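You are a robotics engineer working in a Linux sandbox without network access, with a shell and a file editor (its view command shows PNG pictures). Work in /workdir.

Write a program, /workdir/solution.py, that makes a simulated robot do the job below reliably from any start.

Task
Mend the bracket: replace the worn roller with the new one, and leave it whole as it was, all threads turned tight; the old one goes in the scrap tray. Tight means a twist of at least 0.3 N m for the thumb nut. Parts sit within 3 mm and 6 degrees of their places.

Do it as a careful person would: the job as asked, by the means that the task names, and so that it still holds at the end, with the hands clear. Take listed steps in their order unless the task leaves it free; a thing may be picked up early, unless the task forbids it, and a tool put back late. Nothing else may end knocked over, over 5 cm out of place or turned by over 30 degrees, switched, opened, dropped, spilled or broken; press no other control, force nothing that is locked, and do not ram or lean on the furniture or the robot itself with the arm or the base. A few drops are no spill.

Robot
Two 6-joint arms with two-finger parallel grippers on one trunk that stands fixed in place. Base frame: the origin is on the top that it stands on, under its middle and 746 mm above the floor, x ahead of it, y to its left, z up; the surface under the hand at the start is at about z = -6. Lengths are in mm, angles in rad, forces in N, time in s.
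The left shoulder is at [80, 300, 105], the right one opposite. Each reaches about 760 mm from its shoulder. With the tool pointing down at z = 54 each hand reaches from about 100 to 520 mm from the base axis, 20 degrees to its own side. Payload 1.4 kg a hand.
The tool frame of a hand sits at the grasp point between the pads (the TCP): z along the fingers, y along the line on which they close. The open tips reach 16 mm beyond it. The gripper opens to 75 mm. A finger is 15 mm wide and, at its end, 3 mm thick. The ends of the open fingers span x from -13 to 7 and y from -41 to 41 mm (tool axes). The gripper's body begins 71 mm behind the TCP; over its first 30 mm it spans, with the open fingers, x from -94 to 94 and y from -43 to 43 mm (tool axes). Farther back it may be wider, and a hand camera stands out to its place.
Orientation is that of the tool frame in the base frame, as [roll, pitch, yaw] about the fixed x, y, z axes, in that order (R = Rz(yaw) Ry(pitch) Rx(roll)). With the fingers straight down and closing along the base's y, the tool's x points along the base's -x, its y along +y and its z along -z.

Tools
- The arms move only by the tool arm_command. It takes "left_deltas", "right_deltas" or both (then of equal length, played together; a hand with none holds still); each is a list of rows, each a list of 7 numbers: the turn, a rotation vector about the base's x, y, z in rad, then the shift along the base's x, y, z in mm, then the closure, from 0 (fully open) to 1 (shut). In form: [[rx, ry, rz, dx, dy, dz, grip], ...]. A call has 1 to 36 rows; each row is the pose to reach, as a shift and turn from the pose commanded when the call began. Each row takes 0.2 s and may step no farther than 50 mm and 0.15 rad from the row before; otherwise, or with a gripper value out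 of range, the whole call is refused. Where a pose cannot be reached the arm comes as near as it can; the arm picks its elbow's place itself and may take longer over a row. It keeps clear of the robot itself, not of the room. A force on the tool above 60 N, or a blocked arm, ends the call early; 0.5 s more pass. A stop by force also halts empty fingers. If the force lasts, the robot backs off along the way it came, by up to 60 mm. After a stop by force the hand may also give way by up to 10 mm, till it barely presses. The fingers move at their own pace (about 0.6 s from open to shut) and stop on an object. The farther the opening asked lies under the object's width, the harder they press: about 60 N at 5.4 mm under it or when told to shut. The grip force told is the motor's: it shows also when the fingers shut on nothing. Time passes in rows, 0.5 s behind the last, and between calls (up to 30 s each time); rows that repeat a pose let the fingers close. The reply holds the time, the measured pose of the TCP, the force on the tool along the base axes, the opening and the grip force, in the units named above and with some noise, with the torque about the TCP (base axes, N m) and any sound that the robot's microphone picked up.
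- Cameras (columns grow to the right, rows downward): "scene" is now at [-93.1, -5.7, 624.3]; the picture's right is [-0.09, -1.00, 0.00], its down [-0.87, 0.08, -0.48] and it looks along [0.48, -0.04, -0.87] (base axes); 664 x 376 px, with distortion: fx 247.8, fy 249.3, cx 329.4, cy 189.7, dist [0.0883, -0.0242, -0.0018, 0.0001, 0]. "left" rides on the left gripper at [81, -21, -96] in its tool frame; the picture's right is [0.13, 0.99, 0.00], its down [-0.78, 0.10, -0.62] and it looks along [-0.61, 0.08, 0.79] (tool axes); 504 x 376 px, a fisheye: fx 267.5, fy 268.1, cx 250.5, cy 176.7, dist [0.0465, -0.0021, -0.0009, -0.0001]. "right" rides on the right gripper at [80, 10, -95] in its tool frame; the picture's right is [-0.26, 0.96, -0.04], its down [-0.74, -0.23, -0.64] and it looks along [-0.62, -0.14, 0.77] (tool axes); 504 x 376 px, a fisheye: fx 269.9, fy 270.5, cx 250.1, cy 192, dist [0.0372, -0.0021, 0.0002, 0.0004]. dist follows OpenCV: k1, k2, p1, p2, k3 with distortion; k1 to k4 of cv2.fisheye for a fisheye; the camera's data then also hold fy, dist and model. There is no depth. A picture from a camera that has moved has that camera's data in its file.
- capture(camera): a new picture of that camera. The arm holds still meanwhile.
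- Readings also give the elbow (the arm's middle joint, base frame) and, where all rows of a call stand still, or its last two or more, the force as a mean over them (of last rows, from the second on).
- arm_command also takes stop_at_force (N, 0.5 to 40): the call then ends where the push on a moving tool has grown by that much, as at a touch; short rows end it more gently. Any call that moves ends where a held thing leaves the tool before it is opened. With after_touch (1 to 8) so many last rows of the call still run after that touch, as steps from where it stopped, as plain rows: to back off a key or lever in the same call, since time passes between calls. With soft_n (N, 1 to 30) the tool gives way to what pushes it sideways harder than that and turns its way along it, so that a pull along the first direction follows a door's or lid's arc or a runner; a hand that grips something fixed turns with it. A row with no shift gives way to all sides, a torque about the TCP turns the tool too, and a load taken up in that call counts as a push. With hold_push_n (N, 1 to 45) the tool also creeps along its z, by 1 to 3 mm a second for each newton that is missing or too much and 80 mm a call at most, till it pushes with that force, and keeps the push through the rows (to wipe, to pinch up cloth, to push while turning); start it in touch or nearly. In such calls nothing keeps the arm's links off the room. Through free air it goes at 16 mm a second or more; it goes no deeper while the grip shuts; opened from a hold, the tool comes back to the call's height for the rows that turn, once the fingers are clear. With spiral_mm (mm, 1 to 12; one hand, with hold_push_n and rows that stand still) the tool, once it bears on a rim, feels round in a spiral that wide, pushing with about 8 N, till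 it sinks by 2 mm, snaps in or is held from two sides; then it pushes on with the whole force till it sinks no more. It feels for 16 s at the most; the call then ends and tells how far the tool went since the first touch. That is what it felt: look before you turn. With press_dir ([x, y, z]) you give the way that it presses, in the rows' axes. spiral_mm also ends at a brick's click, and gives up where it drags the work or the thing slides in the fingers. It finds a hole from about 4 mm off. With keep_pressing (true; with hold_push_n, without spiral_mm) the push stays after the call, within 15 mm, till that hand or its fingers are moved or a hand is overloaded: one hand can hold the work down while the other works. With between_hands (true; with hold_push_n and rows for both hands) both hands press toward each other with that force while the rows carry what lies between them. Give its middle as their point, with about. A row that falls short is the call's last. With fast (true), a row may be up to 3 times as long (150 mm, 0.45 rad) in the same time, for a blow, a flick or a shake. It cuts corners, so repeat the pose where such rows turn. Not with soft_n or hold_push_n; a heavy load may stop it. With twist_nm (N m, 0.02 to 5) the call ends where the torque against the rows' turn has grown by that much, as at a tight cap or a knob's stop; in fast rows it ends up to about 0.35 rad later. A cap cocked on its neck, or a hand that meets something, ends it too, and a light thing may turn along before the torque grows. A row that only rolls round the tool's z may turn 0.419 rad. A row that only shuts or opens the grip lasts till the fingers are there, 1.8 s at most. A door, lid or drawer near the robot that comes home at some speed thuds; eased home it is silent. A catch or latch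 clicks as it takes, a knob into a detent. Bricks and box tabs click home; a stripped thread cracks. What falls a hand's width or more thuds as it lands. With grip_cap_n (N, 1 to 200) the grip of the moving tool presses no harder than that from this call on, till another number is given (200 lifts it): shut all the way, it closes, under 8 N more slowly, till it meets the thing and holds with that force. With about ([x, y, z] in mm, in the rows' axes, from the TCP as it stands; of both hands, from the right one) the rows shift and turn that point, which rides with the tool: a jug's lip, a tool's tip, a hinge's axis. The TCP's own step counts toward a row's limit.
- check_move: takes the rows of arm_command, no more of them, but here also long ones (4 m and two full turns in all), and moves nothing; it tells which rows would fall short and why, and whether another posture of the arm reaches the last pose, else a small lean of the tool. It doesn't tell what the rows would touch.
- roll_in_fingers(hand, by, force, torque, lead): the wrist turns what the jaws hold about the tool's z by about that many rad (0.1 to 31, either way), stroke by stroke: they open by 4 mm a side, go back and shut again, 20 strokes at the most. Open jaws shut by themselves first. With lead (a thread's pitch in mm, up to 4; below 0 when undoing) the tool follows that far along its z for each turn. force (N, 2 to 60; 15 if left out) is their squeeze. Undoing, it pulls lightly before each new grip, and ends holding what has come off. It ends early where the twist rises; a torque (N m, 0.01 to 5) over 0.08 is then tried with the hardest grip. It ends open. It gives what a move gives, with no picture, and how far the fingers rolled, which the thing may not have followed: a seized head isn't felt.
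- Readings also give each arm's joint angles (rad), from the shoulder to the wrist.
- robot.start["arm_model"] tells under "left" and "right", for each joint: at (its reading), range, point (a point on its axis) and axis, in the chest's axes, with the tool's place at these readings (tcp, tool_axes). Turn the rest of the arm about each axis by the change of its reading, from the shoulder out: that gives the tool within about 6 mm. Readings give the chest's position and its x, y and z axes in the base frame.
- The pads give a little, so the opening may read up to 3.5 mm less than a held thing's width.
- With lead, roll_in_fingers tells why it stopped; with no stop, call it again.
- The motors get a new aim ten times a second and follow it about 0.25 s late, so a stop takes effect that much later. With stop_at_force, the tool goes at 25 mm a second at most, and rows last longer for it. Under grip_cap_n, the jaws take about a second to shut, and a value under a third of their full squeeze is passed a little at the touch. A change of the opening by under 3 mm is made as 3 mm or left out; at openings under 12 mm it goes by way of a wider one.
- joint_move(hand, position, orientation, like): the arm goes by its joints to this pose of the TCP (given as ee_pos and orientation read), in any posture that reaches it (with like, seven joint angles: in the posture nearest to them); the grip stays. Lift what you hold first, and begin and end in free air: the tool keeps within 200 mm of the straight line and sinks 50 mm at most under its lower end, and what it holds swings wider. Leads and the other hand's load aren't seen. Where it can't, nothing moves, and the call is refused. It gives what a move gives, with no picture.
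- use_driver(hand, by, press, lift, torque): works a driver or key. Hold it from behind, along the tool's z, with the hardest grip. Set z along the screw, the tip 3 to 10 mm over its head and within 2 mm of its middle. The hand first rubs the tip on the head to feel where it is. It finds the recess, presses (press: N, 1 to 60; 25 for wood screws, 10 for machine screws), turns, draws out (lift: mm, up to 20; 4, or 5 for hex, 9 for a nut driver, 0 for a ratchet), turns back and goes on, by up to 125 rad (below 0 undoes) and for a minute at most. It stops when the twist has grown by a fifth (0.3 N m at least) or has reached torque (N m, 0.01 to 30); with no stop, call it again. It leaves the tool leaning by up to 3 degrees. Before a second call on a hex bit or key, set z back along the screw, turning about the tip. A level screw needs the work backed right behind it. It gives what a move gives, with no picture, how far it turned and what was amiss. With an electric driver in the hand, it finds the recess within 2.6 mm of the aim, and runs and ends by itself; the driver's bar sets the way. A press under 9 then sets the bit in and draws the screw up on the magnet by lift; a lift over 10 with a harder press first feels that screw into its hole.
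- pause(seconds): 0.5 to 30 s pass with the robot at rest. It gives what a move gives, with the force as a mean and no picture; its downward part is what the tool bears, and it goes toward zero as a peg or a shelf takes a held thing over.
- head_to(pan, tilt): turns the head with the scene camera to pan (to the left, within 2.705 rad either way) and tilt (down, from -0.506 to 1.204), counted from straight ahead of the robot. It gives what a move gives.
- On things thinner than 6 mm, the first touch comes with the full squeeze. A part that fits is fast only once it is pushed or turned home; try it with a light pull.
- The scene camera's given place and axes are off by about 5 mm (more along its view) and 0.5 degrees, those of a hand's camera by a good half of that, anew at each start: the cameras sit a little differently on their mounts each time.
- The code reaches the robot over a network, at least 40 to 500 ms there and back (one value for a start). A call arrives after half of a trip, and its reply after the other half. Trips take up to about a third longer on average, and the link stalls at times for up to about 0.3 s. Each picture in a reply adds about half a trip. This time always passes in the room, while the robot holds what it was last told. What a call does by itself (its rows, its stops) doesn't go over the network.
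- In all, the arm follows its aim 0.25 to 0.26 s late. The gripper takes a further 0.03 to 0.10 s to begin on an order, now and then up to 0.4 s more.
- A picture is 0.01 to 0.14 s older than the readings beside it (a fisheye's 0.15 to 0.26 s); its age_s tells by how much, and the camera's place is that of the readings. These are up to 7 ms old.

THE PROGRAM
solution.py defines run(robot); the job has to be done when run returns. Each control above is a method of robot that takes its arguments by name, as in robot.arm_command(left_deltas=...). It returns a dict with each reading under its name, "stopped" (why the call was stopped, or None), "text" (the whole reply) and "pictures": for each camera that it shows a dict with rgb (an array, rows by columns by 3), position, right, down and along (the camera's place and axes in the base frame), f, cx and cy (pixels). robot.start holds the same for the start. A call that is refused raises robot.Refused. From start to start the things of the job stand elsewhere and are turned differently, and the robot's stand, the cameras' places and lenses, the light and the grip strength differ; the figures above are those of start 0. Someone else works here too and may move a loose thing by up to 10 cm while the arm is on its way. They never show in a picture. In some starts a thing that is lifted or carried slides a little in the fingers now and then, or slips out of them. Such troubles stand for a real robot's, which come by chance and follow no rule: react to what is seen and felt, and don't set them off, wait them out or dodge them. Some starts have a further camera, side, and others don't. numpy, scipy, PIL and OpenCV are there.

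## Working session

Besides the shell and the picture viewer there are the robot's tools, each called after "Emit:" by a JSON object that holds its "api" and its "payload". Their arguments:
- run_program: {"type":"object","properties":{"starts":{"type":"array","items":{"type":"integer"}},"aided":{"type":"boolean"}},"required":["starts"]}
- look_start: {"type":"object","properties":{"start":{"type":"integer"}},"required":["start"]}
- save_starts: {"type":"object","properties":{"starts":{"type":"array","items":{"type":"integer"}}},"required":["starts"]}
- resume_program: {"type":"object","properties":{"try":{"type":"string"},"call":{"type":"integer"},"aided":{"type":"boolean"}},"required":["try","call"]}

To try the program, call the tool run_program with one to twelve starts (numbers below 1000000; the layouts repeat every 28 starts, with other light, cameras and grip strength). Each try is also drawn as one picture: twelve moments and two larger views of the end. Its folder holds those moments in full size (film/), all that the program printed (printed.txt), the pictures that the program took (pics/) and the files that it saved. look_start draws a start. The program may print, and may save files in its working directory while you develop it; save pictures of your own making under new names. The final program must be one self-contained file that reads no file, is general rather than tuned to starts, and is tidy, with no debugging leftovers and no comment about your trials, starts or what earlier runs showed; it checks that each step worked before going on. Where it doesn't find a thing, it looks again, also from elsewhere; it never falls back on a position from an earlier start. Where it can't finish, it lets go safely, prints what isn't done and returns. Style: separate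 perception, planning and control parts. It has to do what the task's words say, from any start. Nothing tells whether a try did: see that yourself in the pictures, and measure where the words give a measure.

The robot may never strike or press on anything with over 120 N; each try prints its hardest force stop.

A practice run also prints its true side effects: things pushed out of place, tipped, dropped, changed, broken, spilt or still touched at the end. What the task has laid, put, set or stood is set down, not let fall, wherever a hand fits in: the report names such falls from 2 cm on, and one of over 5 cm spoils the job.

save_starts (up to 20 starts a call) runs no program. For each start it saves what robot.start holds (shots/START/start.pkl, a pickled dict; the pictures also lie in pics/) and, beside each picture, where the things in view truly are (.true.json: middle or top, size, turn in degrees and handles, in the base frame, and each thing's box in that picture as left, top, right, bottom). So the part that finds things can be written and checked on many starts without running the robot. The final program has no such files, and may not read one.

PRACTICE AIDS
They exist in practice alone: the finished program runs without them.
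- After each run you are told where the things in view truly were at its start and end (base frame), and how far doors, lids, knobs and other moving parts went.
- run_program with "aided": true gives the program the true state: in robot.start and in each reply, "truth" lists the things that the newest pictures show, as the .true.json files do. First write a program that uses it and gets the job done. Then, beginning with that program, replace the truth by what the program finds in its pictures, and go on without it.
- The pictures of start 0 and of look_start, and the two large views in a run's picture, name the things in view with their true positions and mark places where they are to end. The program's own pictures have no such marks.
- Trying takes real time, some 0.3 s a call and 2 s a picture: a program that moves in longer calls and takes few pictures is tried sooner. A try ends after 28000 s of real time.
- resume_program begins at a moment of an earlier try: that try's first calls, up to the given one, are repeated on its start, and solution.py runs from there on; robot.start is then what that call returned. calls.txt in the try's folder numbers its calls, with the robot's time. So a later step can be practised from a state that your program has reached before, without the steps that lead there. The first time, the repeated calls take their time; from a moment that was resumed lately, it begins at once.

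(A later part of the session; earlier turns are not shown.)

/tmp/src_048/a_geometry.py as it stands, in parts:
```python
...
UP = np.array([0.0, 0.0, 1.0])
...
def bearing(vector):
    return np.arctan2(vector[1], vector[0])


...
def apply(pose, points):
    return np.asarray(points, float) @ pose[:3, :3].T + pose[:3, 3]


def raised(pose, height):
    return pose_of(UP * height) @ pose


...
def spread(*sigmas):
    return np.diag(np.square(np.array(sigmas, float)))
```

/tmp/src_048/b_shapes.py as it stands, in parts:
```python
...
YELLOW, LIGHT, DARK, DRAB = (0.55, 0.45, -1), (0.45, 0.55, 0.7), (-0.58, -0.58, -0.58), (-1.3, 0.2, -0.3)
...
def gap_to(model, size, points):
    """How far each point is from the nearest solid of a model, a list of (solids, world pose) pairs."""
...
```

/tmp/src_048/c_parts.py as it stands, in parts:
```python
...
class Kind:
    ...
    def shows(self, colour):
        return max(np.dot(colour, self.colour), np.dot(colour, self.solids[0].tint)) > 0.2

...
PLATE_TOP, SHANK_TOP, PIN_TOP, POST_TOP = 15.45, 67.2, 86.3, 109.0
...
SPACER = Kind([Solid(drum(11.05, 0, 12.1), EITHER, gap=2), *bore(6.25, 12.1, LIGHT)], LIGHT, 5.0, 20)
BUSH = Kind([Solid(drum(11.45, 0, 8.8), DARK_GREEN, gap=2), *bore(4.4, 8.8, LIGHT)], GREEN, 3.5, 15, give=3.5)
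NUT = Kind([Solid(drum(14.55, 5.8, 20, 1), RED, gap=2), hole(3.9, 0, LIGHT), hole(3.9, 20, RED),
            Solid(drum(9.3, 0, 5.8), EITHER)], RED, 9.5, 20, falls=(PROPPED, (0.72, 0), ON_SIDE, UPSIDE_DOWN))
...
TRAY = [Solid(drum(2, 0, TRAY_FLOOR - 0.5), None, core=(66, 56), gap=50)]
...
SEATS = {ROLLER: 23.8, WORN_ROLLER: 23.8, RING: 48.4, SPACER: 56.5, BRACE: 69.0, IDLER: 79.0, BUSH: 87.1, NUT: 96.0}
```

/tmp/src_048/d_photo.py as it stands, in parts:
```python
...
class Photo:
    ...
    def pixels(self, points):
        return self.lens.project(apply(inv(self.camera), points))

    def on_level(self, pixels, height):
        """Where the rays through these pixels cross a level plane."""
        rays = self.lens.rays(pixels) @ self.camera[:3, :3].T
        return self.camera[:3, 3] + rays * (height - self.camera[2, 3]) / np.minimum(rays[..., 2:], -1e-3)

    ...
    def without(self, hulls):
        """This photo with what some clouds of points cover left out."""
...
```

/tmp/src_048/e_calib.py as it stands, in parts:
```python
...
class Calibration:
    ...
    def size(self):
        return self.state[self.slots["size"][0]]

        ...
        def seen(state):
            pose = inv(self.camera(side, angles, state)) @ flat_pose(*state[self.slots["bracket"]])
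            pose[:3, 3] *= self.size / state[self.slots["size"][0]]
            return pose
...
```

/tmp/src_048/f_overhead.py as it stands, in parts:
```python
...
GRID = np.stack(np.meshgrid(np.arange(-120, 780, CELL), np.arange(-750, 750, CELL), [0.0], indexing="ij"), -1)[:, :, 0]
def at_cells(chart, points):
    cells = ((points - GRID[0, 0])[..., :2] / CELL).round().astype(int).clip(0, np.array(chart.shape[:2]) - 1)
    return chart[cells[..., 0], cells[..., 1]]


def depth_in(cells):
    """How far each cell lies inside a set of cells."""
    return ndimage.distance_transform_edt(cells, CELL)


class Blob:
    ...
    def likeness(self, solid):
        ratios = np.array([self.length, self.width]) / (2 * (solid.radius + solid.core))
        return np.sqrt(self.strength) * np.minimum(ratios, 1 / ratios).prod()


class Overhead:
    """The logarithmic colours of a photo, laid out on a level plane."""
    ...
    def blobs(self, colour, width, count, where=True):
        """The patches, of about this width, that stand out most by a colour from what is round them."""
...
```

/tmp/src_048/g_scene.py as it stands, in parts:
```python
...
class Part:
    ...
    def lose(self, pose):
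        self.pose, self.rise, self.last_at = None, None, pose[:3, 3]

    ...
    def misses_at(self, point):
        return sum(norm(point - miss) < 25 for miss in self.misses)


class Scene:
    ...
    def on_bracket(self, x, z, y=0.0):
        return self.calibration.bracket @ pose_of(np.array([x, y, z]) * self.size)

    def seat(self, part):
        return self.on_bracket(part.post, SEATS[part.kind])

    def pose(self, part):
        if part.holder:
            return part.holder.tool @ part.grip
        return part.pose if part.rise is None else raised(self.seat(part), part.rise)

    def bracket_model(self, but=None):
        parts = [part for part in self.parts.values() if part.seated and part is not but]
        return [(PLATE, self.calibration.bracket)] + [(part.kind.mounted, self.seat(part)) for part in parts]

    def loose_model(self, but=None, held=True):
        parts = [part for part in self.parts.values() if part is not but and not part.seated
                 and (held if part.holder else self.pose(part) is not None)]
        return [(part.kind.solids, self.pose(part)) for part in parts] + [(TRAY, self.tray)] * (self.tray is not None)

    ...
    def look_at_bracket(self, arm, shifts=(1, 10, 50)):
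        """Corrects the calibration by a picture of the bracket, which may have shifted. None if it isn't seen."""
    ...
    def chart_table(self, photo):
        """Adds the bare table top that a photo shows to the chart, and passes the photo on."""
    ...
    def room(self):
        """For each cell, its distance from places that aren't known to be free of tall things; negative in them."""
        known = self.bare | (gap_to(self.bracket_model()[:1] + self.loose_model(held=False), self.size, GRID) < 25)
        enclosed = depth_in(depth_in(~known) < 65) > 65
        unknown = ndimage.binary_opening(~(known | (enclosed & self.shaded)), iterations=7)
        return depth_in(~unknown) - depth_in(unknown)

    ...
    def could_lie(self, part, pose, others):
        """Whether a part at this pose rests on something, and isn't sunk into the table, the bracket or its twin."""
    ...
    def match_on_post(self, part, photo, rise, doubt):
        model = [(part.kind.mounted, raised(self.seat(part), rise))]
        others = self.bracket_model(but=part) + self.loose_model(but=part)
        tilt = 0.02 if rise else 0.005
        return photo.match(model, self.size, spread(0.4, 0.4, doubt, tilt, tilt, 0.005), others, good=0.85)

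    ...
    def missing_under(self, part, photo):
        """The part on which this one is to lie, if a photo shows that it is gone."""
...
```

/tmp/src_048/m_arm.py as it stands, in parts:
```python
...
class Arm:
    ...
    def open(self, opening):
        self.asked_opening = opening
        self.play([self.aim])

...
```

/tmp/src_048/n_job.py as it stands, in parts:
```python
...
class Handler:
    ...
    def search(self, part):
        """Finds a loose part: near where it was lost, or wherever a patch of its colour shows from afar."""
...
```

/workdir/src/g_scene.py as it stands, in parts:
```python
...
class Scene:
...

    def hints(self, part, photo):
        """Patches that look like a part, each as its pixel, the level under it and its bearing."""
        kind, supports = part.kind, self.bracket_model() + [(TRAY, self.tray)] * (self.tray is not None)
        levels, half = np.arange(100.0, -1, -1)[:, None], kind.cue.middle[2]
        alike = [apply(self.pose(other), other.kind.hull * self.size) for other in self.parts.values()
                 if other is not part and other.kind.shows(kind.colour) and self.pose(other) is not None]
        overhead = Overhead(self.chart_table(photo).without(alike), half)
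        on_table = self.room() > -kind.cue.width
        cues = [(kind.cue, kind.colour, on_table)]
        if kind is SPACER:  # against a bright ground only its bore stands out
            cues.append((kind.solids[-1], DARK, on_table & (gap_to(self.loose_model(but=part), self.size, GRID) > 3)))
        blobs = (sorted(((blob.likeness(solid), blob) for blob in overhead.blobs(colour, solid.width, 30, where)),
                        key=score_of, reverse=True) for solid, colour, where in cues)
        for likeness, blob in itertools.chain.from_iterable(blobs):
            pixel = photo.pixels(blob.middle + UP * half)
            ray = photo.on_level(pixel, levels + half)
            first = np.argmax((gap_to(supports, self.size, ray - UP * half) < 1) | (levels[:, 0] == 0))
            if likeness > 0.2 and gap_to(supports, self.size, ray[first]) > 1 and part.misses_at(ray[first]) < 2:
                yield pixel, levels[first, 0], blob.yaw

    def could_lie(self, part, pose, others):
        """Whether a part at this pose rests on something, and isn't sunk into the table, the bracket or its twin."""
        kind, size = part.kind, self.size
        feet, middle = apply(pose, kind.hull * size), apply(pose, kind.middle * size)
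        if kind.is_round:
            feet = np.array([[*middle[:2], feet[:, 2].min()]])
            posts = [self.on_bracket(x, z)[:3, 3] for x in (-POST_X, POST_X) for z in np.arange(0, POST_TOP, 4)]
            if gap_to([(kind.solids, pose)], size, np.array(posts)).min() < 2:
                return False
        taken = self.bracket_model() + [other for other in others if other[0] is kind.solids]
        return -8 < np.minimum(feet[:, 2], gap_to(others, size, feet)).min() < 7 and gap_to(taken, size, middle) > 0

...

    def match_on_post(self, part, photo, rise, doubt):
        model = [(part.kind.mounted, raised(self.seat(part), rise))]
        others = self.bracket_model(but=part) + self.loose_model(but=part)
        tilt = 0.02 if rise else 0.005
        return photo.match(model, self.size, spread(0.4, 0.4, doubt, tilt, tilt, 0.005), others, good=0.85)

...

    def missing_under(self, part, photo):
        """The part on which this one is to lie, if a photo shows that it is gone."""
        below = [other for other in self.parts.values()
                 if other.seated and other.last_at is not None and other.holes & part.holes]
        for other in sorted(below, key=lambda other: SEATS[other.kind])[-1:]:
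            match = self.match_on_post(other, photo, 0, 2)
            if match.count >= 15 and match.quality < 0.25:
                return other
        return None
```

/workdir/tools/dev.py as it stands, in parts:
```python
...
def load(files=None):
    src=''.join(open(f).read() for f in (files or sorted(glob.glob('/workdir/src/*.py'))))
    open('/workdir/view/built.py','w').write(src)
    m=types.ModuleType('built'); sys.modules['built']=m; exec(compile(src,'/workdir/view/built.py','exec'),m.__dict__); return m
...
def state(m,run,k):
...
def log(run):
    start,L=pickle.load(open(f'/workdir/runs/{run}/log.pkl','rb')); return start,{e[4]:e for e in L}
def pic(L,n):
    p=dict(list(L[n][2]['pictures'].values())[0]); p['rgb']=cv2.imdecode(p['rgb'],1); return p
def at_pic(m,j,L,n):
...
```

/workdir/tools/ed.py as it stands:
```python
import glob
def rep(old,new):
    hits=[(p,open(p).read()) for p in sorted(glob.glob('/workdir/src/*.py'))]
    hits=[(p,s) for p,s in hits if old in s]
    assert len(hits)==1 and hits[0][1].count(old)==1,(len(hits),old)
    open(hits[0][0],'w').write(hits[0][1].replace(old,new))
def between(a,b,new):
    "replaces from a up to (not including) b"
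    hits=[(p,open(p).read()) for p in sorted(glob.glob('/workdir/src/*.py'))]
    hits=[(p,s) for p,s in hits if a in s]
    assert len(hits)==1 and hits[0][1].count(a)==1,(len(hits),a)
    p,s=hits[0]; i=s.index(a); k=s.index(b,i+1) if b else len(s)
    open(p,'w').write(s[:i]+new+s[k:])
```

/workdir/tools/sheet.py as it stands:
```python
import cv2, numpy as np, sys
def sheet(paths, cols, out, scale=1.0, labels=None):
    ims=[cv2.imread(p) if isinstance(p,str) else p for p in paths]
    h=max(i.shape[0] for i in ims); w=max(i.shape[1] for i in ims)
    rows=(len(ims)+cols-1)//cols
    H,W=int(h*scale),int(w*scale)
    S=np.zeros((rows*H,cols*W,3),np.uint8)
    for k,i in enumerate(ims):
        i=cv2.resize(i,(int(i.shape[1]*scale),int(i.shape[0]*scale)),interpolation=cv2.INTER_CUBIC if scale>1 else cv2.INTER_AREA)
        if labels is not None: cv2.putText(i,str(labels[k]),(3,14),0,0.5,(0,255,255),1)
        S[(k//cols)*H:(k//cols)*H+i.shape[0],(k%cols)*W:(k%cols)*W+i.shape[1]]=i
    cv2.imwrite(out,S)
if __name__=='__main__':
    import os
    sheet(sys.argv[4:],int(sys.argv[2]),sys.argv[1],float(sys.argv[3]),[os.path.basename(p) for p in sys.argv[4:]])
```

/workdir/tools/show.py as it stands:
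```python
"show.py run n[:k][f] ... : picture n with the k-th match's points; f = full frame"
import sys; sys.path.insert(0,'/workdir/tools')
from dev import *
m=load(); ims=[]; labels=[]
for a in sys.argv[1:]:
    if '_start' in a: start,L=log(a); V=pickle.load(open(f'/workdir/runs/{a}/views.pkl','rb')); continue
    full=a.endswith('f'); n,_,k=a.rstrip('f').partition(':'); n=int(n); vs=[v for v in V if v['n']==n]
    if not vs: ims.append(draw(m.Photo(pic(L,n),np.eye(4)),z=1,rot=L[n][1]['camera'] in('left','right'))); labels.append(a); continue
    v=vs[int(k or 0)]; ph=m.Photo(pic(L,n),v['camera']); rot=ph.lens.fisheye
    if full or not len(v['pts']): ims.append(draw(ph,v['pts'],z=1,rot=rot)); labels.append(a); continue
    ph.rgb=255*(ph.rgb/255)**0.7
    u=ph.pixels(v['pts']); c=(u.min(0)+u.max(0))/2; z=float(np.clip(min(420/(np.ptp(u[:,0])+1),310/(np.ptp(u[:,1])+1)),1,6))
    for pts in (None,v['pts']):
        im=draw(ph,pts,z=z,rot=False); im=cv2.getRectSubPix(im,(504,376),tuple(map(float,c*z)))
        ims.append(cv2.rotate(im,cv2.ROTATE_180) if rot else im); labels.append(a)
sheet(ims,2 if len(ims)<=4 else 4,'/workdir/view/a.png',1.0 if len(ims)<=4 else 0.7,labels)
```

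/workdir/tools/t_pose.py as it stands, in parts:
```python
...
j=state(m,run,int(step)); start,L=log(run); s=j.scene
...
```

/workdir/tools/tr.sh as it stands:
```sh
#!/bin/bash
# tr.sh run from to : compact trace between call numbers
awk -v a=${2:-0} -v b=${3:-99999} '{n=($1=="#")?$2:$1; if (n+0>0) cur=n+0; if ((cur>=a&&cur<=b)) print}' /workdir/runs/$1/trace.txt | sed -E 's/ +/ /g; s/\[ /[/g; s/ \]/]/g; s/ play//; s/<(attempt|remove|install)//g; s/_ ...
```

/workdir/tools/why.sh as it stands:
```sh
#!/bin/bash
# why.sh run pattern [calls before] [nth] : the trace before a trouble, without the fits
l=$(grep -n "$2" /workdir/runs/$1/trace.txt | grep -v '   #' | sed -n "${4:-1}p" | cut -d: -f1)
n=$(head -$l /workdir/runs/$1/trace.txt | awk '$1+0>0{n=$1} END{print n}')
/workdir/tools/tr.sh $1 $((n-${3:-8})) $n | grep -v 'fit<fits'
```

```bash
cd /workdir; W=230 tools/why.sh 048_start265 "out of reach" 12 1 | grep -v ' match ' | tail -14; W=230 tools/why.sh 048_start267 "is out of reach" 12 1 | grep -v ' match ' | tail -14; W=130 tools/tr.sh 048_start269 385 531 | grep -v 'fit<\|look_from\|False $\|check_move' | head -70
```

```text
 293 [open<let_go<_command] r tips [103.7 -8.3 156.] F [-1.1, 0.2, -0.7] Tz 0.01 g 0.0 o 40.7
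While trying to take off the thumb nut: the thumb nut slipped out of the fingers
 294 [move<travel<_dropping] l tips [-136.1 -34.4 133.4] F [-3.7, 3.6, -2.9] Tz 0.01 g 0.0 o 14.5
 295 [travel<_dropping<go_to_rest] l tips [-248.4 -514.5 185.7] F [0.3, 0.5, 0.8] Tz 0.03 g 0.0 o 74.5
 296 [travel<_dropping<hover] r tips [94.9 -1.4 135.8] F [0.4, 0.3, 0.8] Tz 0.02 g 0.0 o 74.8
 299 [travel<_dropping<look_from] r tips [115.9 -17.6 142.3] F [0.9, -0.4, 0.2] Tz 0.0 g 0.0 o 74.8
 300 spot thumb nut False 
 302 [travel<_dropping<look_from] r tips [115.7 -17.5 143.6] F [-0.4, -0.8, -0.7] Tz 0.0 g 0.0 o 74.8
 303 spot thumb nut True [118.8 -256.4 13.5]
 304 [travel<_dropping<go_to_rest] r tips [125.1 -25.7 183.6] F [0.0, 0.7, 0.3] Tz 0.02 g 0.1 o 74.8
 335 spot thumb nut False 
 336 spot thumb nut False 
 337 [travel<_dropping<go_to_rest] l tips [-226.9 -320.1 192.2] F [0.4, 1.0, 0.2] Tz -0.01 g 0.1 o 75.0
 339 [travel<_dropping<look_from] r tips [80.8 219.3 149.2] F [-0.1, -0.4, 0.6] Tz 0.01 g 0.0 o 74.5
 340 spot thumb nut False 
 342 [travel<_dropping<look_from] r tips [78.8 220. 148.1] F [0.6, 0.2, 0.1] Tz -0.03 g 0.1 o 74.5
 343 spot thumb nut False 
 345 [travel<_dropping<look_from] r tips [78.7 220. 147.8] F [0.4, 0.2, -0.1] Tz 0.0 g 0.0 o 74.5
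 346 spot thumb nut True [114.9 -387. 13.8]
 347 [travel<_dropping<go_to_rest] r tips [140.5 201.2 191.4] F [-0.6, -0.3, 0.8] Tz -0.08 g 0.1 o 74.5
 385 [_dropping<lay_aside] r tips [-94.6 -1. 139.] F [0.0, -0.8, 0.2] Tz -0.02 g 11.7 o 20.6 part [-94.7 -0.1 137.2]
DROP 2 bush [-89. 0. 132.]
 388 [open<let_go<_command] r tips [-95.4 -2. 137.9] F [-0.5, 1.2, 0.0] Tz 0.04 g 0.1 o 34.8
While trying to take off the bush: the bush slipped out of the fingers
 389 [travel<_dropping<hover] r tips [-94.7 -1.3 137.2] F [-1.3, -0.7, -0.7] Tz 0.01 g 0.0 o 74.6
 390 match [bracket] n=613 q=0.91 [0.5 0.1 -0.1 0. -0. -0.]
 390 match [match_on_post<height_over_seat] n=42 q=0.37 [-0.2 0.3 13.8 -0. -0.1 -0.]
 390 match [match_on_post<height_over_seat] n=42 q=0.37 [-0.1 0.2 6.1 -0.2 -0.9 -0.]
 390 match [match_on_post<height_over_seat] n=42 q=0.37 [-0.2 0.1 -1.6 -0.1 -0.9 0.]
 403 [travel<_dropping<go_to_rest] r tips [119.4 -226.5 191.6] F [-0.4, -0.2, -0.3] Tz 0.02 g 0.2 o 74.6
 413 [travel<_dropping<go_to_rest] l tips [-179.6 338.1 192.6] F [-0.2, 0.0, 0.6] Tz -0.01 g 0.1 o 74.9
 416 [travel<_dropping<go_to_rest] r tips [119.9 -225.4 191.3] F [-0.4, -0.3, -0.6] Tz 0.03 g 0.3 o 74.6
 426 [travel<_dropping<go_to_rest] l tips [-180.8 336.3 191.6] F [1.7, 0.0, 0.0] Tz -0.01 g 0.2 o 74.9
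 432 [travel<_dropping<go_to_rest] r tips [118.4 -226.3 190.2] F [-0.5, 0.2, -0.2] Tz -0.01 g 0.1 o 74.6
 444 [travel<_dropping<go_to_rest] l tips [-179.7 337.4 193.6] F [-0.8, 0.6, 0.1] Tz -0.03 g 0.1 o 74.9
 454 [travel<_dropping<go_to_rest] r tips [118.3 -225.2 191.1] F [-0.6, -0.4, -0.2] Tz -0.02 g 0.0 o 74.6
 469 [travel<_dropping<go_to_rest] l tips [-178.8 337.6 191.5] F [0.4, 0.4, -1.1] Tz 0.01 g 0.0 o 74.9
 477 [travel<_dropping<go_to_rest] r tips [120.5 -224.3 190.] F [0.9, 0.0, -0.1] Tz 0.0 g 0.1 o 74.6
 482 [travel<_dropping<go_to_rest] l tips [-181. 336.3 191.] F [-0.1, -0.5, -0.2] Tz 0.04 g 0.1 o 74.9
While trying to take off the bush: the bush can't be found
 493 [travel<_dropping<hover] r tips [-94.2 -0.2 138.7] F [-0.6, 0.0, 0.2] Tz 0.0 g 0.0 o 74.6
 494 match [bracket] n=610 q=0.92 [-0.8 0.2 -0.2 0. 0. 0.1]
 494 match [match_on_post<height_over_seat] n=42 q=0.32 [-0.3 0.3 13.9 -0. -0.1 -0.]
 494 match [match_on_post<height_over_seat] n=42 q=0.32 [-0.2 0.2 6.3 -0.2 -0.8 -0.]
 494 match [match_on_post<height_over_seat] n=42 q=0.35 [-0.2 0. -1.5 -0.1 -0.8 -0.]
 503 spot bush True [220.5 -10. 15.]
 505 [travel<_dropping<close_in_on] r tips [-52.2 32.3 95.5] F [-0.1, 0.1, 0.2] Tz 0.01 g 0.0 o 74.6
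 507 [move<close_in_on<pick_up] r tips [-58.9 31.5 47.3] F [-0.5, 0.9, 5.6] Tz 0.06 g 0.1 o 45.4
 508 [settle<close_in_on<pick_up] r tips [-60.7 31.9 46.4] F [-1.3, 1.5, 10.6] Tz 0.01 g 0.4 o 39.1
 509 [settle<close_in_on<pick_up] r tips [-61.6 31.7 46.] F [-0.9, 1.6, 11.6] Tz 0.0 g 1.4 o 36.5
 510 [settle<close_in_on<pick_up] r tips [-61.6 31.7 46.1] F [-0.6, 1.8, 13.1] Tz -0.08 g 1.4 o 36.2
While trying to take off the bush: something is in the right hand's way
 512 [travel<_dropping<close_in_on] r tips [-53.4 27.6 124.] F [0.3, 0.2, 0.6] Tz -0.01 g 0.2 o 36.0
 513 [travel<_dropping<close_in_on] r tips [-52. 31.8 98.6] F [0.9, 0.1, 1.1] Tz -0.04 g 0.0 o 74.9
 515 [move<close_in_on<pick_up] r tips [-51.2 33.1 34.8] F [0.5, 1.6, 0.7] Tz 0.02 g 0.1 o 42.2
 516 [settle<close_in_on<pick_up] r tips [-51.9 31.9 33.3] F [0.2, 0.0, 0.2] Tz -0.02 g 0.1 o 36.2
 518 [move<close_in_on<pick_up] r tips [-51.9 31.9 33.3] F [-0.4, 0.3, 0.4] Tz 0.04 g 0.1 o 36.2
 519 [move<close_in_on<pick_up] r tips [-52.3 31.7 23.3] F [0.0, 0.5, -0.8] Tz 0.03 g 0.2 o 36.2
 520 [settle<grip<pick_up] r tips [-52.3 32. 21.5] F [-0.7, 0.0, 0.7] Tz 0.0 g 0.0 o 36.2
 521 [settle<grip<pick_up] r tips [-51.7 31.1 18.7] F [0.7, -0.3, 0.2] Tz 0.0 g 0.0 o 36.2
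 522 [settle<grip<pick_up] r tips [-52.7 31.8 18.9] F [1.4, 2.0, 0.1] Tz 0.03 g 0.1 o 36.2
 523 [shut<grip<pick_up] r tips [-52.5 31.8 18.4] F [-1.4, -1.4, 0.9] Tz -0.03 g 0.0 o 18.2
 524 [open<grip<pick_up] r tips [-53.5 31.9 18.7] F [-0.8, -0.3, 1.4] Tz 0.01 g 0.0 o 37.2
 525 [settle<grip<pick_up] r tips [-53.3 31.8 18.8] F [-0.1, -0.2, 1.2] Tz 0.01 g 0.1 o 37.2
 526 [settle<grip<pick_up] r tips [-52. 31.6 19.2] F [-1.1, 0.5, -0.6] Tz 0.0 g 0.0 o 37.2
 527 [shut<grip<pick_up] r tips [-51.2 32.2 18.8] F [0.0, 0.1, 0.7] Tz 0.03 g 0.0 o 19.4
 528 [open<grip<pick_up] r tips [-51.3 32.2 18.8] F [-0.4, -0.4, -0.4] Tz 0.0 g 0.1 o 37.4
 529 [settle<grip<pick_up] r tips [-52.3 31.7 19.1] F [0.6, 0.5, 0.4] Tz 0.03 g 0.0 o 37.4
 530 [shut<grip<pick_up] r tips [-52. 32.2 19.5] F [-0.4, -0.4, -0.7] Tz -0.01 g 0.1 o 16.3
 531 [open<grip<pick_up] r tips [-52.1 32.1 19.5] F [-0.6, -0.8, -0.7] Tz 0.0 g 0.1 o 37.4
While trying to take off the bush: the fingers missed the bush
```

```bash
cd /workdir; python tools/show.py 048_start269 390f 390:1 494:1 503f 517f; cp view/a.png view/b.png; grep -n 'match_on_post' runs/048_start265/trace.txt | tail -9 | cut -c1-100; n=$(grep -A12 'DROP 2' runs/048_start265/trace.txt | grep 'match_on_post' | head -1 | awk '{print $1}'); python tools/show.py 048_start265 ${n}f $((n+3))f $((n+6))f $((n+9))f;  W=130 tools/tr.sh 048_start265 $n $((n+9)) | head -40
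```

```text
584: 345 match [_m<match_on_post<height_over_seat] n=36 q=0.00 [0. 0. 0. 0. 0. 0.]
585: 345 match [_m<match_on_post<height_over_seat] n=42 q=0.00 [0. 0. 0. 0. 0. 0.]
586: 345 match [_m<match_on_post<height_over_seat] n=42 q=0.00 [0. 0. 0. 0. 0. 0.]
681: 441 match [_m<match_on_post<height_over_seat] n=36 q=0.00 [0. 0. 0. 0. 0. 0.]
682: 441 match [_m<match_on_post<height_over_seat] n=42 q=0.00 [0. 0. 0. 0. 0. 0.]
683: 441 match [_m<match_on_post<height_over_seat] n=42 q=0.00 [0. 0. 0. 0. 0. 0.]
795: 528 match [_m<match_on_post<height_over_seat] n=37 q=0.00 [0. 0. 0. 0. 0. 0.]
796: 528 match [_m<match_on_post<height_over_seat] n=42 q=0.00 [0. 0. 0. 0. 0. 0.]
797: 528 match [_m<match_on_post<height_over_seat] n=42 q=0.00 [0. 0. 0. 0. 0. 0.]
 345 match [bracket] n=256 q=0.90 [1. 0. -0.1 -0. -0.1 0.]
 345 match [match_on_post<height_over_seat] n=36 q=0.00 [0. 0. 0. 0. 0. 0.]
 345 match [match_on_post<height_over_seat] n=42 q=0.00 [0. 0. 0. 0. 0. 0.]
 345 match [match_on_post<height_over_seat] n=42 q=0.00 [0. 0. 0. 0. 0. 0.]
 347 [travel<_dropping<look_from] r tips [-5.5 -35.1 142.2] F [0.7, 0.7, 0.9] Tz 0.01 g 0.0 o 75.0
 348 spot bush False 
 350 [travel<_dropping<look_from] r tips [-4.9 -34.7 144.3] F [0.8, 0.2, 0.9] Tz 0.0 g 0.0 o 75.0
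 351 match [fit<fits] n=38 q=0.58 [-5. -0.6 -0.4 -1.6 0. -11.9]
 351 match [fit<fits] n=13 q=0.85 [-9.7 -0.1 -0. 3. -0. 23.3]
 351 match [fit<fits] n=19 q=0.79 [-0.5 2. 0.1 0.7 -0. 27.6]
 351 match [fit<fits] n=38 q=0.58 [5. 0.6 -0.4 1.6 0. -11.6]
 351 match [fit<fits] n=13 q=0.85 [9.6 0.2 -0. -2.8 -0. 22.7]
 351 spot bush False 
 353 [travel<_dropping<look_from] r tips [-5.6 -36.2 143.6] F [1.1, -0.4, -0.1] Tz 0.01 g 0.1 o 75.0
 354 spot bush False 
```

View /workdir/view/b.png

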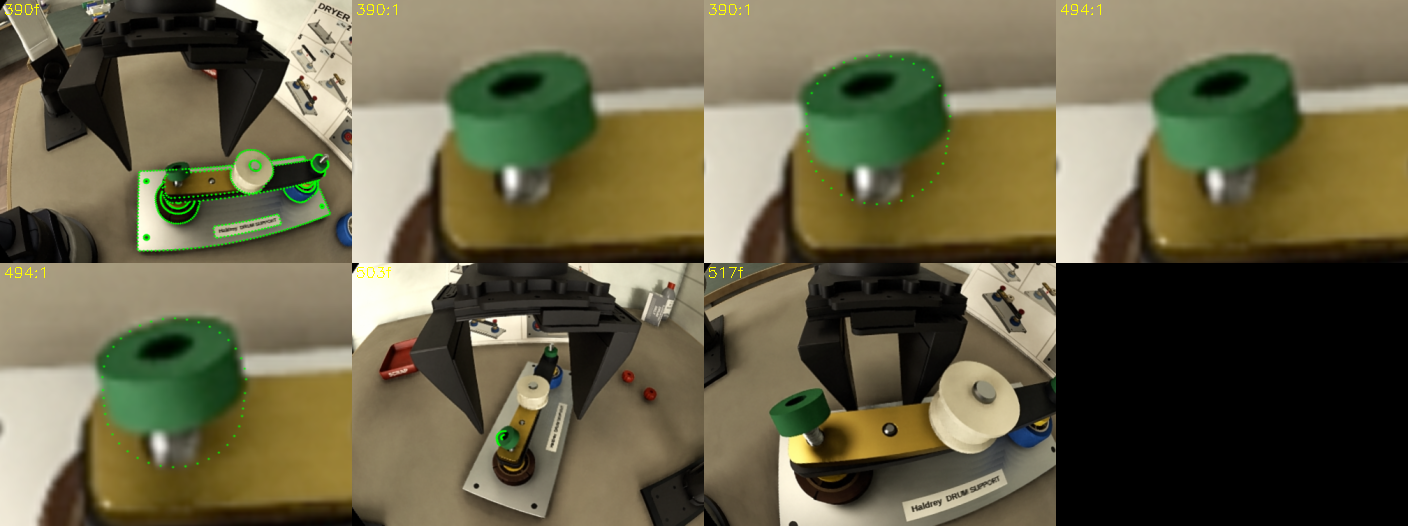

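View /workdir/view/a.png

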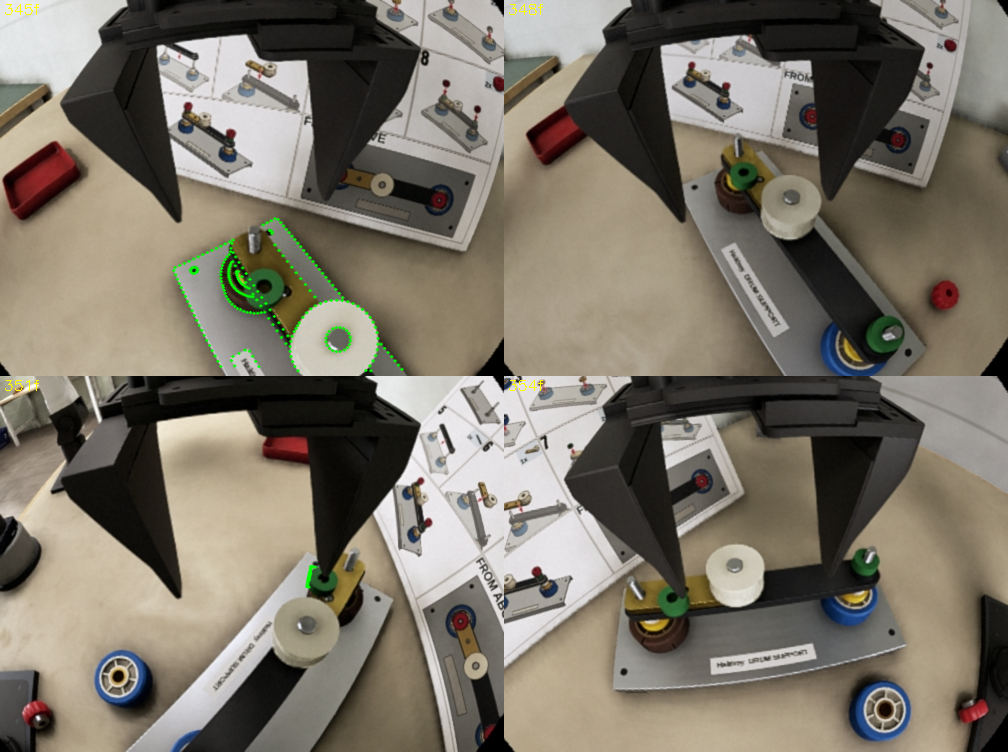

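```bash
cd /workdir; sed -n 1,75p src/f_overhead.py; cat > /tmp/t.py <<'EOF'
import sys; sys.path.insert(0,'/workdir/tools')
from dev import *
m=load(); run='048_start265'; j=state(m,run,2); start,L=log(run); s=j.scene
part=s.parts[m.BUSH,-95.0]; part.lose(s.seat(part)); kind=part.kind
for n in (345,348,351,354):
    photo=at_pic(m,j,L,n)
    supports=s.bracket_model(); levels,half=np.arange(100.0,-1,-1)[:,None],kind.cue.middle[2]
    alike=[m.apply(s.pose(o),o.kind.hull*s.size) for o in s.parts.values() if o is not part and o.kind.shows(kind.colour) and s.pose(o) is not None]
    ov=m.Overhead(s.chart_table(photo).without(alike),half); on=s.room()>-kind.cue.width
    for where in (on,on|True):
      for b in ov.blobs(kind.colour,kind.cue.width,30,where):
        pixel=photo.pixels(b.middle+m.UP*half); ray=photo.on_level(pixel,levels+half)
        first=np.argmax((m.gap_to(supports,s.size,ray-m.UP*half)<1)|(levels[:,0]==0))
        if levels[first,0]>0: print(n,where is on,pixel,round(b.likeness(kind.cue),2),levels[first,0],m.gap_to(supports,s.size,ray[first]),{k:v for k,v in b.__dict__.items() if np.size(v)<4})
EOF
python /tmp/t.py
```

```text
# ======================================================================================
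# Perception: the table seen from above
# ======================================================================================

CELL = 3.0
GRID = np.stack(np.meshgrid(np.arange(-120, 780, CELL), np.arange(-750, 750, CELL), [0.0], indexing="ij"), -1)[:, :, 0]


def at_cells(chart, points):
    cells = ((points - GRID[0, 0])[..., :2] / CELL).round().astype(int).clip(0, np.array(chart.shape[:2]) - 1)
    return chart[cells[..., 0], cells[..., 1]]


def depth_in(cells):
    """How far each cell lies inside a set of cells."""
    return ndimage.distance_transform_edt(cells, CELL)


class Blob:
    """A patch of one colour: how strong it is, its middle, its long side's bearing and its extent."""

    def __init__(self, strength, points):
        middle, extent, degrees = cv2.minAreaRect(points[:, :2].astype(np.float32))
        self.strength, self.middle = strength, np.r_[middle, 0.0]
        self.yaw = np.radians(degrees + 90 * (extent[1] > extent[0]))
        self.width, self.length = np.sort(extent) + CELL

    def likeness(self, solid):
        ratios = np.array([self.length, self.width]) / (2 * (solid.radius + solid.core))
        return np.sqrt(self.strength) * np.minimum(ratios, 1 / ratios).prod()


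class Overhead:
    """The logarithmic colours of a photo, laid out on a level plane."""

    def __init__(self, photo, level):
        points = GRID + UP * level
        sight = points - photo.camera[:3, 3]
        self.seen = photo.shows(points) & (-sight[..., 2] > 0.36 * norm(sight, axis=-1))
        self.seen &= sight @ photo.camera[:3, 2] > 0.56 * norm(sight, axis=-1)
        rgb = cv2.remap(photo.rgb, photo.pixels(points).astype(np.float32), None, cv2.INTER_LINEAR)
        self.colours = np.log(rgb + 12)

    def smooth(self, chart, width):
        seen = self.seen.astype(np.float32)
        total, weight = (cv2.GaussianBlur(image, (0, 0), width / CELL) for image in (chart * seen, seen))
        return total / (weight + 1e-6)

    def plain(self, sample, steepest):
        """The cells that form one even surface with most of the sample cells, and those like a shadow on it."""
        sample = sample & self.seen
        if sample.sum() < 100:
            return np.zeros((2, *self.seen.shape), bool)
        change = self.colours - np.median(self.colours[sample], axis=0)
        change = np.array([self.smooth(change[..., k], 2.5) for k in range(3)])
        light = change.mean(0)
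        slope = norm(np.gradient(change, CELL, axis=(1, 2)), axis=0).max(0)
        alike = self.seen & (norm(change - light, axis=0) < 0.16) & (np.abs(light) < 0.8)
        labels = ndimage.label(ndimage.binary_opening(alike & (slope < steepest), iterations=2))[0]
        is_sampled = np.bincount(labels[sample], minlength=labels.max() + 1) > 0.06 * sample.sum()
        return (labels > 0) & is_sampled[labels], alike & (light < 0.1)

    def blobs(self, colour, width, count, where=True):
        """The patches, of about this width, that stand out most by a colour from what is round them."""
        seen, signal = self.seen & where, self.colours @ np.float32(colour)
        signal = np.where(self.seen, self.smooth(signal, 2), self.smooth(signal, 2 * width))
        around = cv2.medianBlur((128 + 24 * (signal - np.median(signal[self.seen]))).clip(0, 255).astype(np.uint8),
                                2 * int(2 * width / CELL) + 1)
        signal = ndimage.grey_closing(signal - np.median(signal[self.seen]), 5) - (around - 127.5) / 24
        merit, found = self.smooth(np.maximum(signal, 0) * seen, width / 4) * seen, []
        while len(found) < count and merit.max() > 0.12:
            peak = np.unravel_index(merit.argmax(), merit.shape)
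            distance = norm(GRID - GRID[peak], axis=-1)
            strong = (signal > 0.55 * merit[peak]) | (distance < width / 3)
            labels = ndimage.label(seen & strong & (distance < 260))[0]
348 True [175.28  24.34] 0.2 47.0 4.579092437039424 {'strength': np.float64(0.1664835418868702), 'middle': array([ 283.56, -289.36,    0.  ]), 'yaw': np.float64(0.36717381449377795), 'width': np.float64(22.169483184814453), 'length': np.float64(45.86210250854492)}
348 False [175.28  24.34] 0.2 47.0 4.579092437039424 {'strength': np.float64(0.1664835418868702), 'middle': array([ 283.56, -289.36,    0.  ]), 'yaw': np.float64(0.36717381449377795), 'width': np.float64(22.169483184814453), 'length': np.float64(45.86210250854492)}
351 True [191.07 178.27] 0.21 15.0 4.817238165286271 {'strength': np.float64(0.3453995451796155), 'middle': array([ 437.7, -134.4,    0. ]), 'yaw': np.float64(0.46364759064071176), 'width': np.float64(9.708203315734863), 'length': np.float64(19.099689483642578)}
351 False [191.07 178.27] 0.21 15.0 4.817238165286271 {'strength': np.float64(0.3453995451796155), 'middle': array([ 437.7, -134.4,    0. ]), 'yaw': np.float64(0.46364759064071176), 'width': np.float64(9.708203315734863), 'length': np.float64(19.099689483642578)}
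354 True [154.1  140.97] 0.11 47.0 4.579092437039424 {'strength': np.float64(0.25939729593791117), 'middle': array([ 274.83, -308.36,    0.  ]), 'yaw': np.float64(0.5317240800841306), 'width': np.float64(35.70280456542969), 'length': np.float64(68.25349426269531)}
354 False [154.1  140.97] 0.11 47.0 4.579092437039424 {'strength': np.float64(0.25939729593791117), 'middle': array([ 274.83, -308.36,    0.  ]), 'yaw': np.float64(0.5317240800841306), 'width': np.float64(35.70280456542969), 'length': np.float64(68.25349426269531)}
```

```bash
cd /workdir; sed -n 75,96p src/f_overhead.py; grep -n "def without" -A10 src/d_photo.py; cat > /tmp/t.py <<'EOF'
import sys; sys.path.insert(0,'/workdir/tools')
from dev import *
m=load(); run='048_start265'; j=state(m,run,2); start,L=log(run); s=j.scene
part=s.parts[m.BUSH,-95.0]; part.lose(s.seat(part)); kind=part.kind; ims=[]
P=s.on_bracket(-66,92,-11)[:3,3]
for n in (345,348,354):
    photo=at_pic(m,j,L,n); half=kind.cue.middle[2]
    alike=[m.apply(s.pose(o),o.kind.hull*s.size) for o in s.parts.values() if o is not part and o.kind.shows(kind.colour) and s.pose(o) is not None]
    print([o.name for o in s.parts.values() if o is not part and o.kind.shows(kind.colour)])
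    ov=m.Overhead(s.chart_table(photo).without(alike),half); on=s.room()>-kind.cue.width
    Q=photo.on_level(photo.pixels(P),half); print(n,photo.pixels(P),Q,m.at_cells(ov.seen,Q),m.at_cells(on,Q))
EOF
python /tmp/t.py
```

```text
            labels = ndimage.label(seen & strong & (distance < 260))[0]
            patch = labels == labels[peak]
            found.append(Blob(merit[peak], GRID[patch]))
            merit[ndimage.binary_dilation(patch, iterations=3) | (distance < width)] = 0
        return found


def bracket_guesses(photo):
    """Poses of the bracket that pairs of nut-like patches suggest."""
    nuts = [blob for blob in Overhead(photo, 106).blobs(NUT.colour, NUT.width, 8) if blob.length < 70]
    return [flat_pose(*(a.middle + b.middle)[:2] / 2, bearing(b.middle - a.middle))
            for a in nuts for b in nuts if abs(norm(b.middle - a.middle) - 1.92 * POST_X) < 25]


def find_tray(photo):
    """The pose of the scrap tray, if the photo shows all of it."""
    for blob in Overhead(photo, TRAY_HEIGHT / 2).blobs(RED, 80, 3):
        if 95 < blob.width < 160 and 115 < blob.length < 185 and blob.strength > 0.3:
            return flat_pose(*blob.middle[:2], blob.yaw)
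    return None


84:    def without(self, hulls):
85-        """This photo with what some clouds of points cover left out."""
86-        photo = copy.copy(self)
87-        photo.blocked = self.blocked.copy()
88-        for hull in hulls:
89-            if self.shows(hull).any():
90-                photo.block(hull[::len(hull) // 30 + 1], 2)
91-        return photo
92-
93-    def block_balls(self, centres, radii):
94-        local = apply(inv(self.camera), centres)
['retaining ring', 'retaining ring', 'bush', 'idler arm', 'worn roller']
345 [238.83  89.44] [ 439.31 -196.25    4.4 ] False True
['retaining ring', 'retaining ring', 'bush', 'idler arm', 'worn roller']
348 [262.   201.99] [ 478.63 -183.89    4.4 ] False True
['retaining ring', 'retaining ring', 'bush', 'idler arm', 'worn roller']
354 [334.47 151.89] [ 457.59 -225.37    4.4 ] False True
```

```bash
cd /workdir; cat > /tmp/e.py <<'EOF'
import sys; sys.path.insert(0,'/workdir/tools')
from ed import *
between("    def hints(self, part, photo):","    def could_lie(",'''    def patches(self, part, photo):
        """Patches of a part's colour with their likeness to it, first those that lie clear of look-alikes."""
        def without(others):
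            hulls = [apply(self.pose(other), other.kind.hull * self.size) for other in others]
            return Overhead(photo.without(hulls), kind.cue.middle[2])
        kind, on_table = part.kind, self.room() > -part.kind.cue.width
        alike = [other for other in self.parts.values()
                 if other is not part and other.kind.shows(kind.colour) and self.pose(other) is not None]
        clear = without(alike)
        cues = [(clear, kind.cue, kind.colour, on_table)]
        if kind is SPACER:  # against a bright ground only its bore stands out
            apart = gap_to(self.loose_model(but=part), self.size, GRID) > 3
            cues.append((clear, kind.solids[-1], DARK, on_table & apart))
        if kind in (NUT, BUSH):  # these may fall on top of the bracket
            wider = without([other for other in alike if other.kind is kind or not other.seated])
            cues.append((wider, kind.cue, kind.colour, depth_in(clear.seen | ~wider.seen) < kind.width))
        for overhead, solid, colour, where in cues:
            blobs = overhead.blobs(colour, solid.width, 30, where)
            yield from sorted(((blob.likeness(solid), blob) for blob in blobs), key=score_of, reverse=True)

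    def hints(self, part, photo):
        """Patches that look like a part, each as its pixel, the level under it and its bearing."""
        supports = self.bracket_model() + [(TRAY, self.tray)] * (self.tray is not None)
        levels, half = np.arange(100.0, -1, -1)[:, None], part.kind.cue.middle[2]
        for likeness, blob in self.patches(part, self.chart_table(photo)):
            pixel = photo.pixels(blob.middle + UP * half)
            ray = photo.on_level(pixel, levels + half)
            first = np.argmax((gap_to(supports, self.size, ray - UP * half) < 1) | (levels[:, 0] == 0))
            if likeness > 0.2 and gap_to(supports, self.size, ray[first]) > 1 and part.misses_at(ray[first]) < 2:
                yield pixel, levels[first, 0], blob.yaw

''')
between("    def match_on_post(","    def missing_under(",'''    def match_on_post(self, part, photo, rise, doubt, tilt=0.005):
        model = [(part.kind.mounted, raised(self.seat(part), rise))]
        others, play = self.bracket_model(but=part) + self.loose_model(but=part), max(0.4, 6 * tilt)
        return photo.match(model, self.size, spread(play, play, doubt, tilt, tilt, 0.005), others, good=0.85)

    def height_over_seat(self, part, photo):
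        """How far a part stands above its seat, on its post or cocked on the post's end; None if it isn't there."""
        best, top = (0.48, None), POST_TOP - SEATS[part.kind]
        guesses = [(0, 0.005, 0.0)] + [(rise, 0.02, 0.15) for rise in np.arange(8, top, 8)]
        for guess, tilt, handicap in guesses + [(top * self.size - 4, 0.25, 0.25)] * part.kind.is_round:
            if best[0] < 0.8:
                match = self.match_on_post(part, photo, guess, 4, tilt)
                rise = guess + match.offset[2]
                best = max(best, ((match.quality - handicap) * (rise > -4), rise), key=score_of)
        return best[1]

''')
EOF
python /tmp/e.py; python tools/unused.py; python tools/t_pose.py 048_start265 2 BUSH -95 345 x 348 x 351 x 354
cat > /tmp/t.py <<'EOF'
import sys,re; sys.path.insert(0,'/workdir/tools')
from dev import *
m=load(); run='048_start269'; j=state(m,run,2); start,L=log(run); s=j.scene
part=s.parts[m.BUSH,-95.0]; part.rise=m.UNSEATED
f=s.match_on_post
def g(*a):
    r=f(*a); print('   ',a[2:],r.count,round(r.quality,2),r.offset); return r
s.match_on_post=g
for n in (390,494): print(s.height_over_seat(part,at_pic(m,j,L,n)))
EOF
python /tmp/t.py; ls tools
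```

```text
unused ['_', 'run']
2471 lines; long: []
345 True mid [ 403.9 -197.5   88.8] tilt 0 to -0
     0.84 mid [ 403.9 -197.5   88.8] tilt 0 to -0 (5, 5, 1, 0.002, 0.002, 0.0001)
     0.83 mid [ 404.1 -197.6   88.4] tilt 3 to 129 (5, 5, 5, 0.25, 0.25, 0.0001)
     0.47 mid [ 396.8 -201.5   96.2] tilt 96 to -145 (3, 3, 1, 0.1, 0.0001, 0.25)
     0.4 mid [ 400.9 -197.1   96.1] tilt 99 to -45 (3, 3, 1, 0.1, 0.0001, 0.25)
348 True mid [ 404.3 -196.4   88.2] tilt 0 to 0
     0.9 mid [ 404.3 -196.4   88.2] tilt 0 to 0 (5, 5, 1, 0.002, 0.002, 0.0001)
     0 mid [509.2 101.8   4.3] tilt 0 to 0 (5, 5, 1, 0.002, 0.002, 0.0001)
     0 mid [566.2 215.5  31.3] tilt 0 to 0 (5, 5, 1, 0.002, 0.002, 0.0001)
351 False 
     0.61 mid [ 424.3 -158.2   25.4] tilt 89 to -22 (3, 3, 1, 0.1, 0.0001, 0.25)
     0.53 mid [ 426.6 -153.3   25.7] tilt 88 to -31 (3, 3, 1, 0.1, 0.0001, 0.25)
     0.53 mid [ 426.6 -153.3   25.7] tilt 92 to 149 (3, 3, 1, 0.1, 0.0001, 0.25)
     0.49 mid [ 400.1 -201.5   95.1] tilt 94 to 47 (3, 3, 1, 0.1, 0.0001, 0.25)
354 True mid [ 406.1 -198.1   87.4] tilt 0 to 0
     0.84 mid [ 405.3 -198.    88.5] tilt 4 to 75 (5, 5, 5, 0.25, 0.25, 0.0001)
     0.76 mid [ 406.1 -198.1   87.4] tilt 0 to 0 (5, 5, 1, 0.002, 0.002, 0.0001)
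     0.57 mid [ 401.  -194.7   94.4] tilt 102 to -78 (3, 3, 1, 0.1, 0.0001, 0.25)
     0.55 mid [ 401.3 -194.8   94. ] tilt 98 to -76 (3, 3, 1, 0.1, 0.0001, 0.25)
    (0, 4, 0.005) 42 0.34 [-0.04  0.32 15.02 -0.   -0.   -0.  ]
    (np.float64(8.0), 4, 0.02) 42 0.37 [ 0.04  0.2   7.29 -0.   -0.01  0.  ]
    (np.float64(16.0), 4, 0.02) 42 0.37 [ 0.04  0.08 -0.41 -0.   -0.01  0.  ]
    (np.float64(16.583789284475433), 4, 0.25) 42 0.93 [ 0.56  1.02  0.01 -0.58 -0.2  -0.  ]
16.594139632112068
    (0, 4, 0.005) 42 0.27 [-0.68  0.28 14.82 -0.   -0.   -0.  ]
    (np.float64(8.0), 4, 0.02) 42 0.27 [-0.58  0.14  7.19 -0.   -0.02 -0.  ]
    (np.float64(16.0), 4, 0.02) 42 0.3 [-0.58  0.02 -0.57 -0.   -0.02 -0.  ]
    (np.float64(16.583789284475433), 4, 0.25) 42 0.93 [-0.51  1.13 -0.4  -0.58 -0.2   0.  ]
16.183358356949533
aims.py
build.sh
cam.py
caps.py
dev.py
drop.py
ed.py
episodes.py
exp1.py
exp2.py
exp3.py
exp_base.py
expx.py
fingerfit.py
fits.py
fric.py
geo1.py
geo2.py
geo3.py
kin.py
kinerr.py
kinerr2.py
lost.py
lost.sh
model.py
onetry.py
parked.py
pics.py
plot.py
pulls.py
rec.py
sheet.py
show.py
slides.py
slips.py
spotset.py
t_calib.py
t_chart.py
t_disc.py
t_epi.py
t_fallen.py
t_find.py
t_fit.py
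t_hand.py
t_hint.py
t_hold.py
t_lag.py
t_pose.py
t_post.py
t_reach.py
t_refit.py
t_right.py
t_search.py
t_shape.py
t_spot.py
t_stiff.py
t_tray.py
t_worn.py
torques.py
tr.sh
truth.py
unused.py
vs.py
why.sh
zoom.py
```

```bash
cd /workdir; cat > tools/t_cock.py <<'EOF'
import sys,re,os; sys.path.insert(0,'/workdir/tools')
from dev import *
m=load()
order=[(m.NUT,-95.),(m.NUT,95.),(m.BUSH,-95.),(m.BUSH,95.),(m.IDLER,0),(m.BRACE,0),(m.SPACER,-95.),(m.RING,-95.)]
order=order+[(m.WORN_ROLLER,-95.),(m.ROLLER,-95.)]+order[::-1]
N=0; margins=[]
for pat in sys.argv[1:]:
  for d in sorted(glob.glob(f'/workdir/runs/{pat}_*')):
    run=os.path.basename(d); step=-1; seen={}
    for l in open(d+'/trace.txt'):
        if l.startswith('== step'): step=int(l.split()[2])
        if l.startswith('Not done'): break
        if 'match_on_post<height_over_seat' in l: seen.setdefault(int(l.split()[0]),step)
    if not seen: continue
    start,L=log(run); V=pickle.load(open(d+'/views.pkl','rb'))
    for n,step in seen.items():
        kind,post=order[step]
        if not kind.is_round: continue
        j=state(m,run,step); s=j.scene; part=s.parts[kind,post]; part.rise=m.UNSEATED; part.pose=None
        v=[v for v in V if v['n']==n and 'look_at_bracket' in v['tag']][-1]
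        ph=at_pic(m,j,L,n); ph=s.look_at_bracket.__func__(s,type('A',(),dict(side=j.worker.side,angles=j.worker.angles,picture=lambda self:pic(L,n),opening=j.worker.opening,tool=j.worker.tool))()) if False else ph
        j.worker.picture=lambda: pic(L,n)
        ph=s.look_at_bracket(j.worker)
        if ph is None: continue
        rec=[]; f=s.match_on_post
        def g(*a):
            r=f(*a); rec.append((a[4],round(r.quality,2),round(a[2]+r.offset[2],1))); return r
        s.match_on_post=g; new=s.height_over_seat(part,ph); N+=1
        if rec[-1][0]==0.25:
            old=max([0.48]+[(q-0.15*(t>0.01))*(r>-4) for t,q,r in rec[:-1]]); mg=rec[-1][1]-0.25-old
            if mg>-0.1: print(run,n,step,part.name,'margin',round(mg,2),new,[(float(q),float(r)) for t,q,r in (rec[0],rec[-1])],flush=True)
print(N)
EOF
(timeout 500 python tools/t_cock.py 041 048 > /tmp/a.txt 2>&1 &  timeout 500 python tools/t_cock.py 043 028 030 > /tmp/b.txt 2>&1; wait); cat /tmp/a.txt /tmp/b.txt
```

```text
048_start269 390 2 bush margin 0.2 16.250905969813633 [(0.37, 13.8), (0.93, 16.3)]
048_start269 494 2 bush margin 0.2 15.786946594778518 [(0.32, 13.9), (0.93, 15.8)]
114
137
```

```bash
cd /workdir; cat > /tmp/t.py <<'EOF'
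import glob,re,collections
out=collections.defaultdict(list); runs=0
for pat in ('016','018','020','021','022','023','027','028','030','041','043','048'):
  for d in sorted(glob.glob(f'/workdir/runs/{pat}_*')):
    try: L=open(d+'/trace.txt').read().split('\n')
    except: continue
    runs+=1
    for i,l in enumerate(L):
        if l.startswith('While') and 'slipped out' in l:
            pre=L[max(0,i-14):i]
            if any(p.startswith('DROP') for p in pre): continue
            o=[p for p in pre if 'let_go<_command' in p or 'open<let_go' in p]
            z=re.search(r'tips \[([^\]]*)\]',o[-1]).group(1).split() if o else [0,0,0]
            out[l.split(': the ')[1].split(' slipped')[0]].append(tuple(int(float(v)) for v in z))
print(runs)
for k,v in out.items(): print(k,len(v),sorted(v,key=lambda t:t[2]))
EOF
python /tmp/t.py
```

```text
124
axle brace 8 [(380, -59, 14), (252, -291, 22), (0, 0, 81), (285, -304, 95), (0, 0, 97), (285, -234, 133), (41, -35, 135), (98, -162, 136)]
idler arm 5 [(185, -266, 18), (107, -261, 20), (-69, 1, 94), (-70, 0, 96), (-70, -109, 141)]
bush 9 [(222, -167, 2), (197, -113, 6), (-143, -202, 9), (158, -161, 20), (143, -41, 20), (197, -102, 24), (285, 60, 74), (100, -18, 137), (238, -54, 140)]
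worn roller 5 [(-323, -105, 30), (-94, 0, 68), (-176, -276, 100), (-258, -128, 143), (-369, 127, 147)]
retaining ring 3 [(-110, -18, 104), (-96, 3, 105), (129, 126, 141)]
new roller 2 [(-90, 0, 51), (374, -225, 123)]
spacer 2 [(14, -104, 21), (218, 264, 144)]
thumb nut 6 [(219, -108, 31), (95, 0, 120), (60, -169, 126), (74, -43, 149), (125, -36, 162), (-12, -170, 172)]
```

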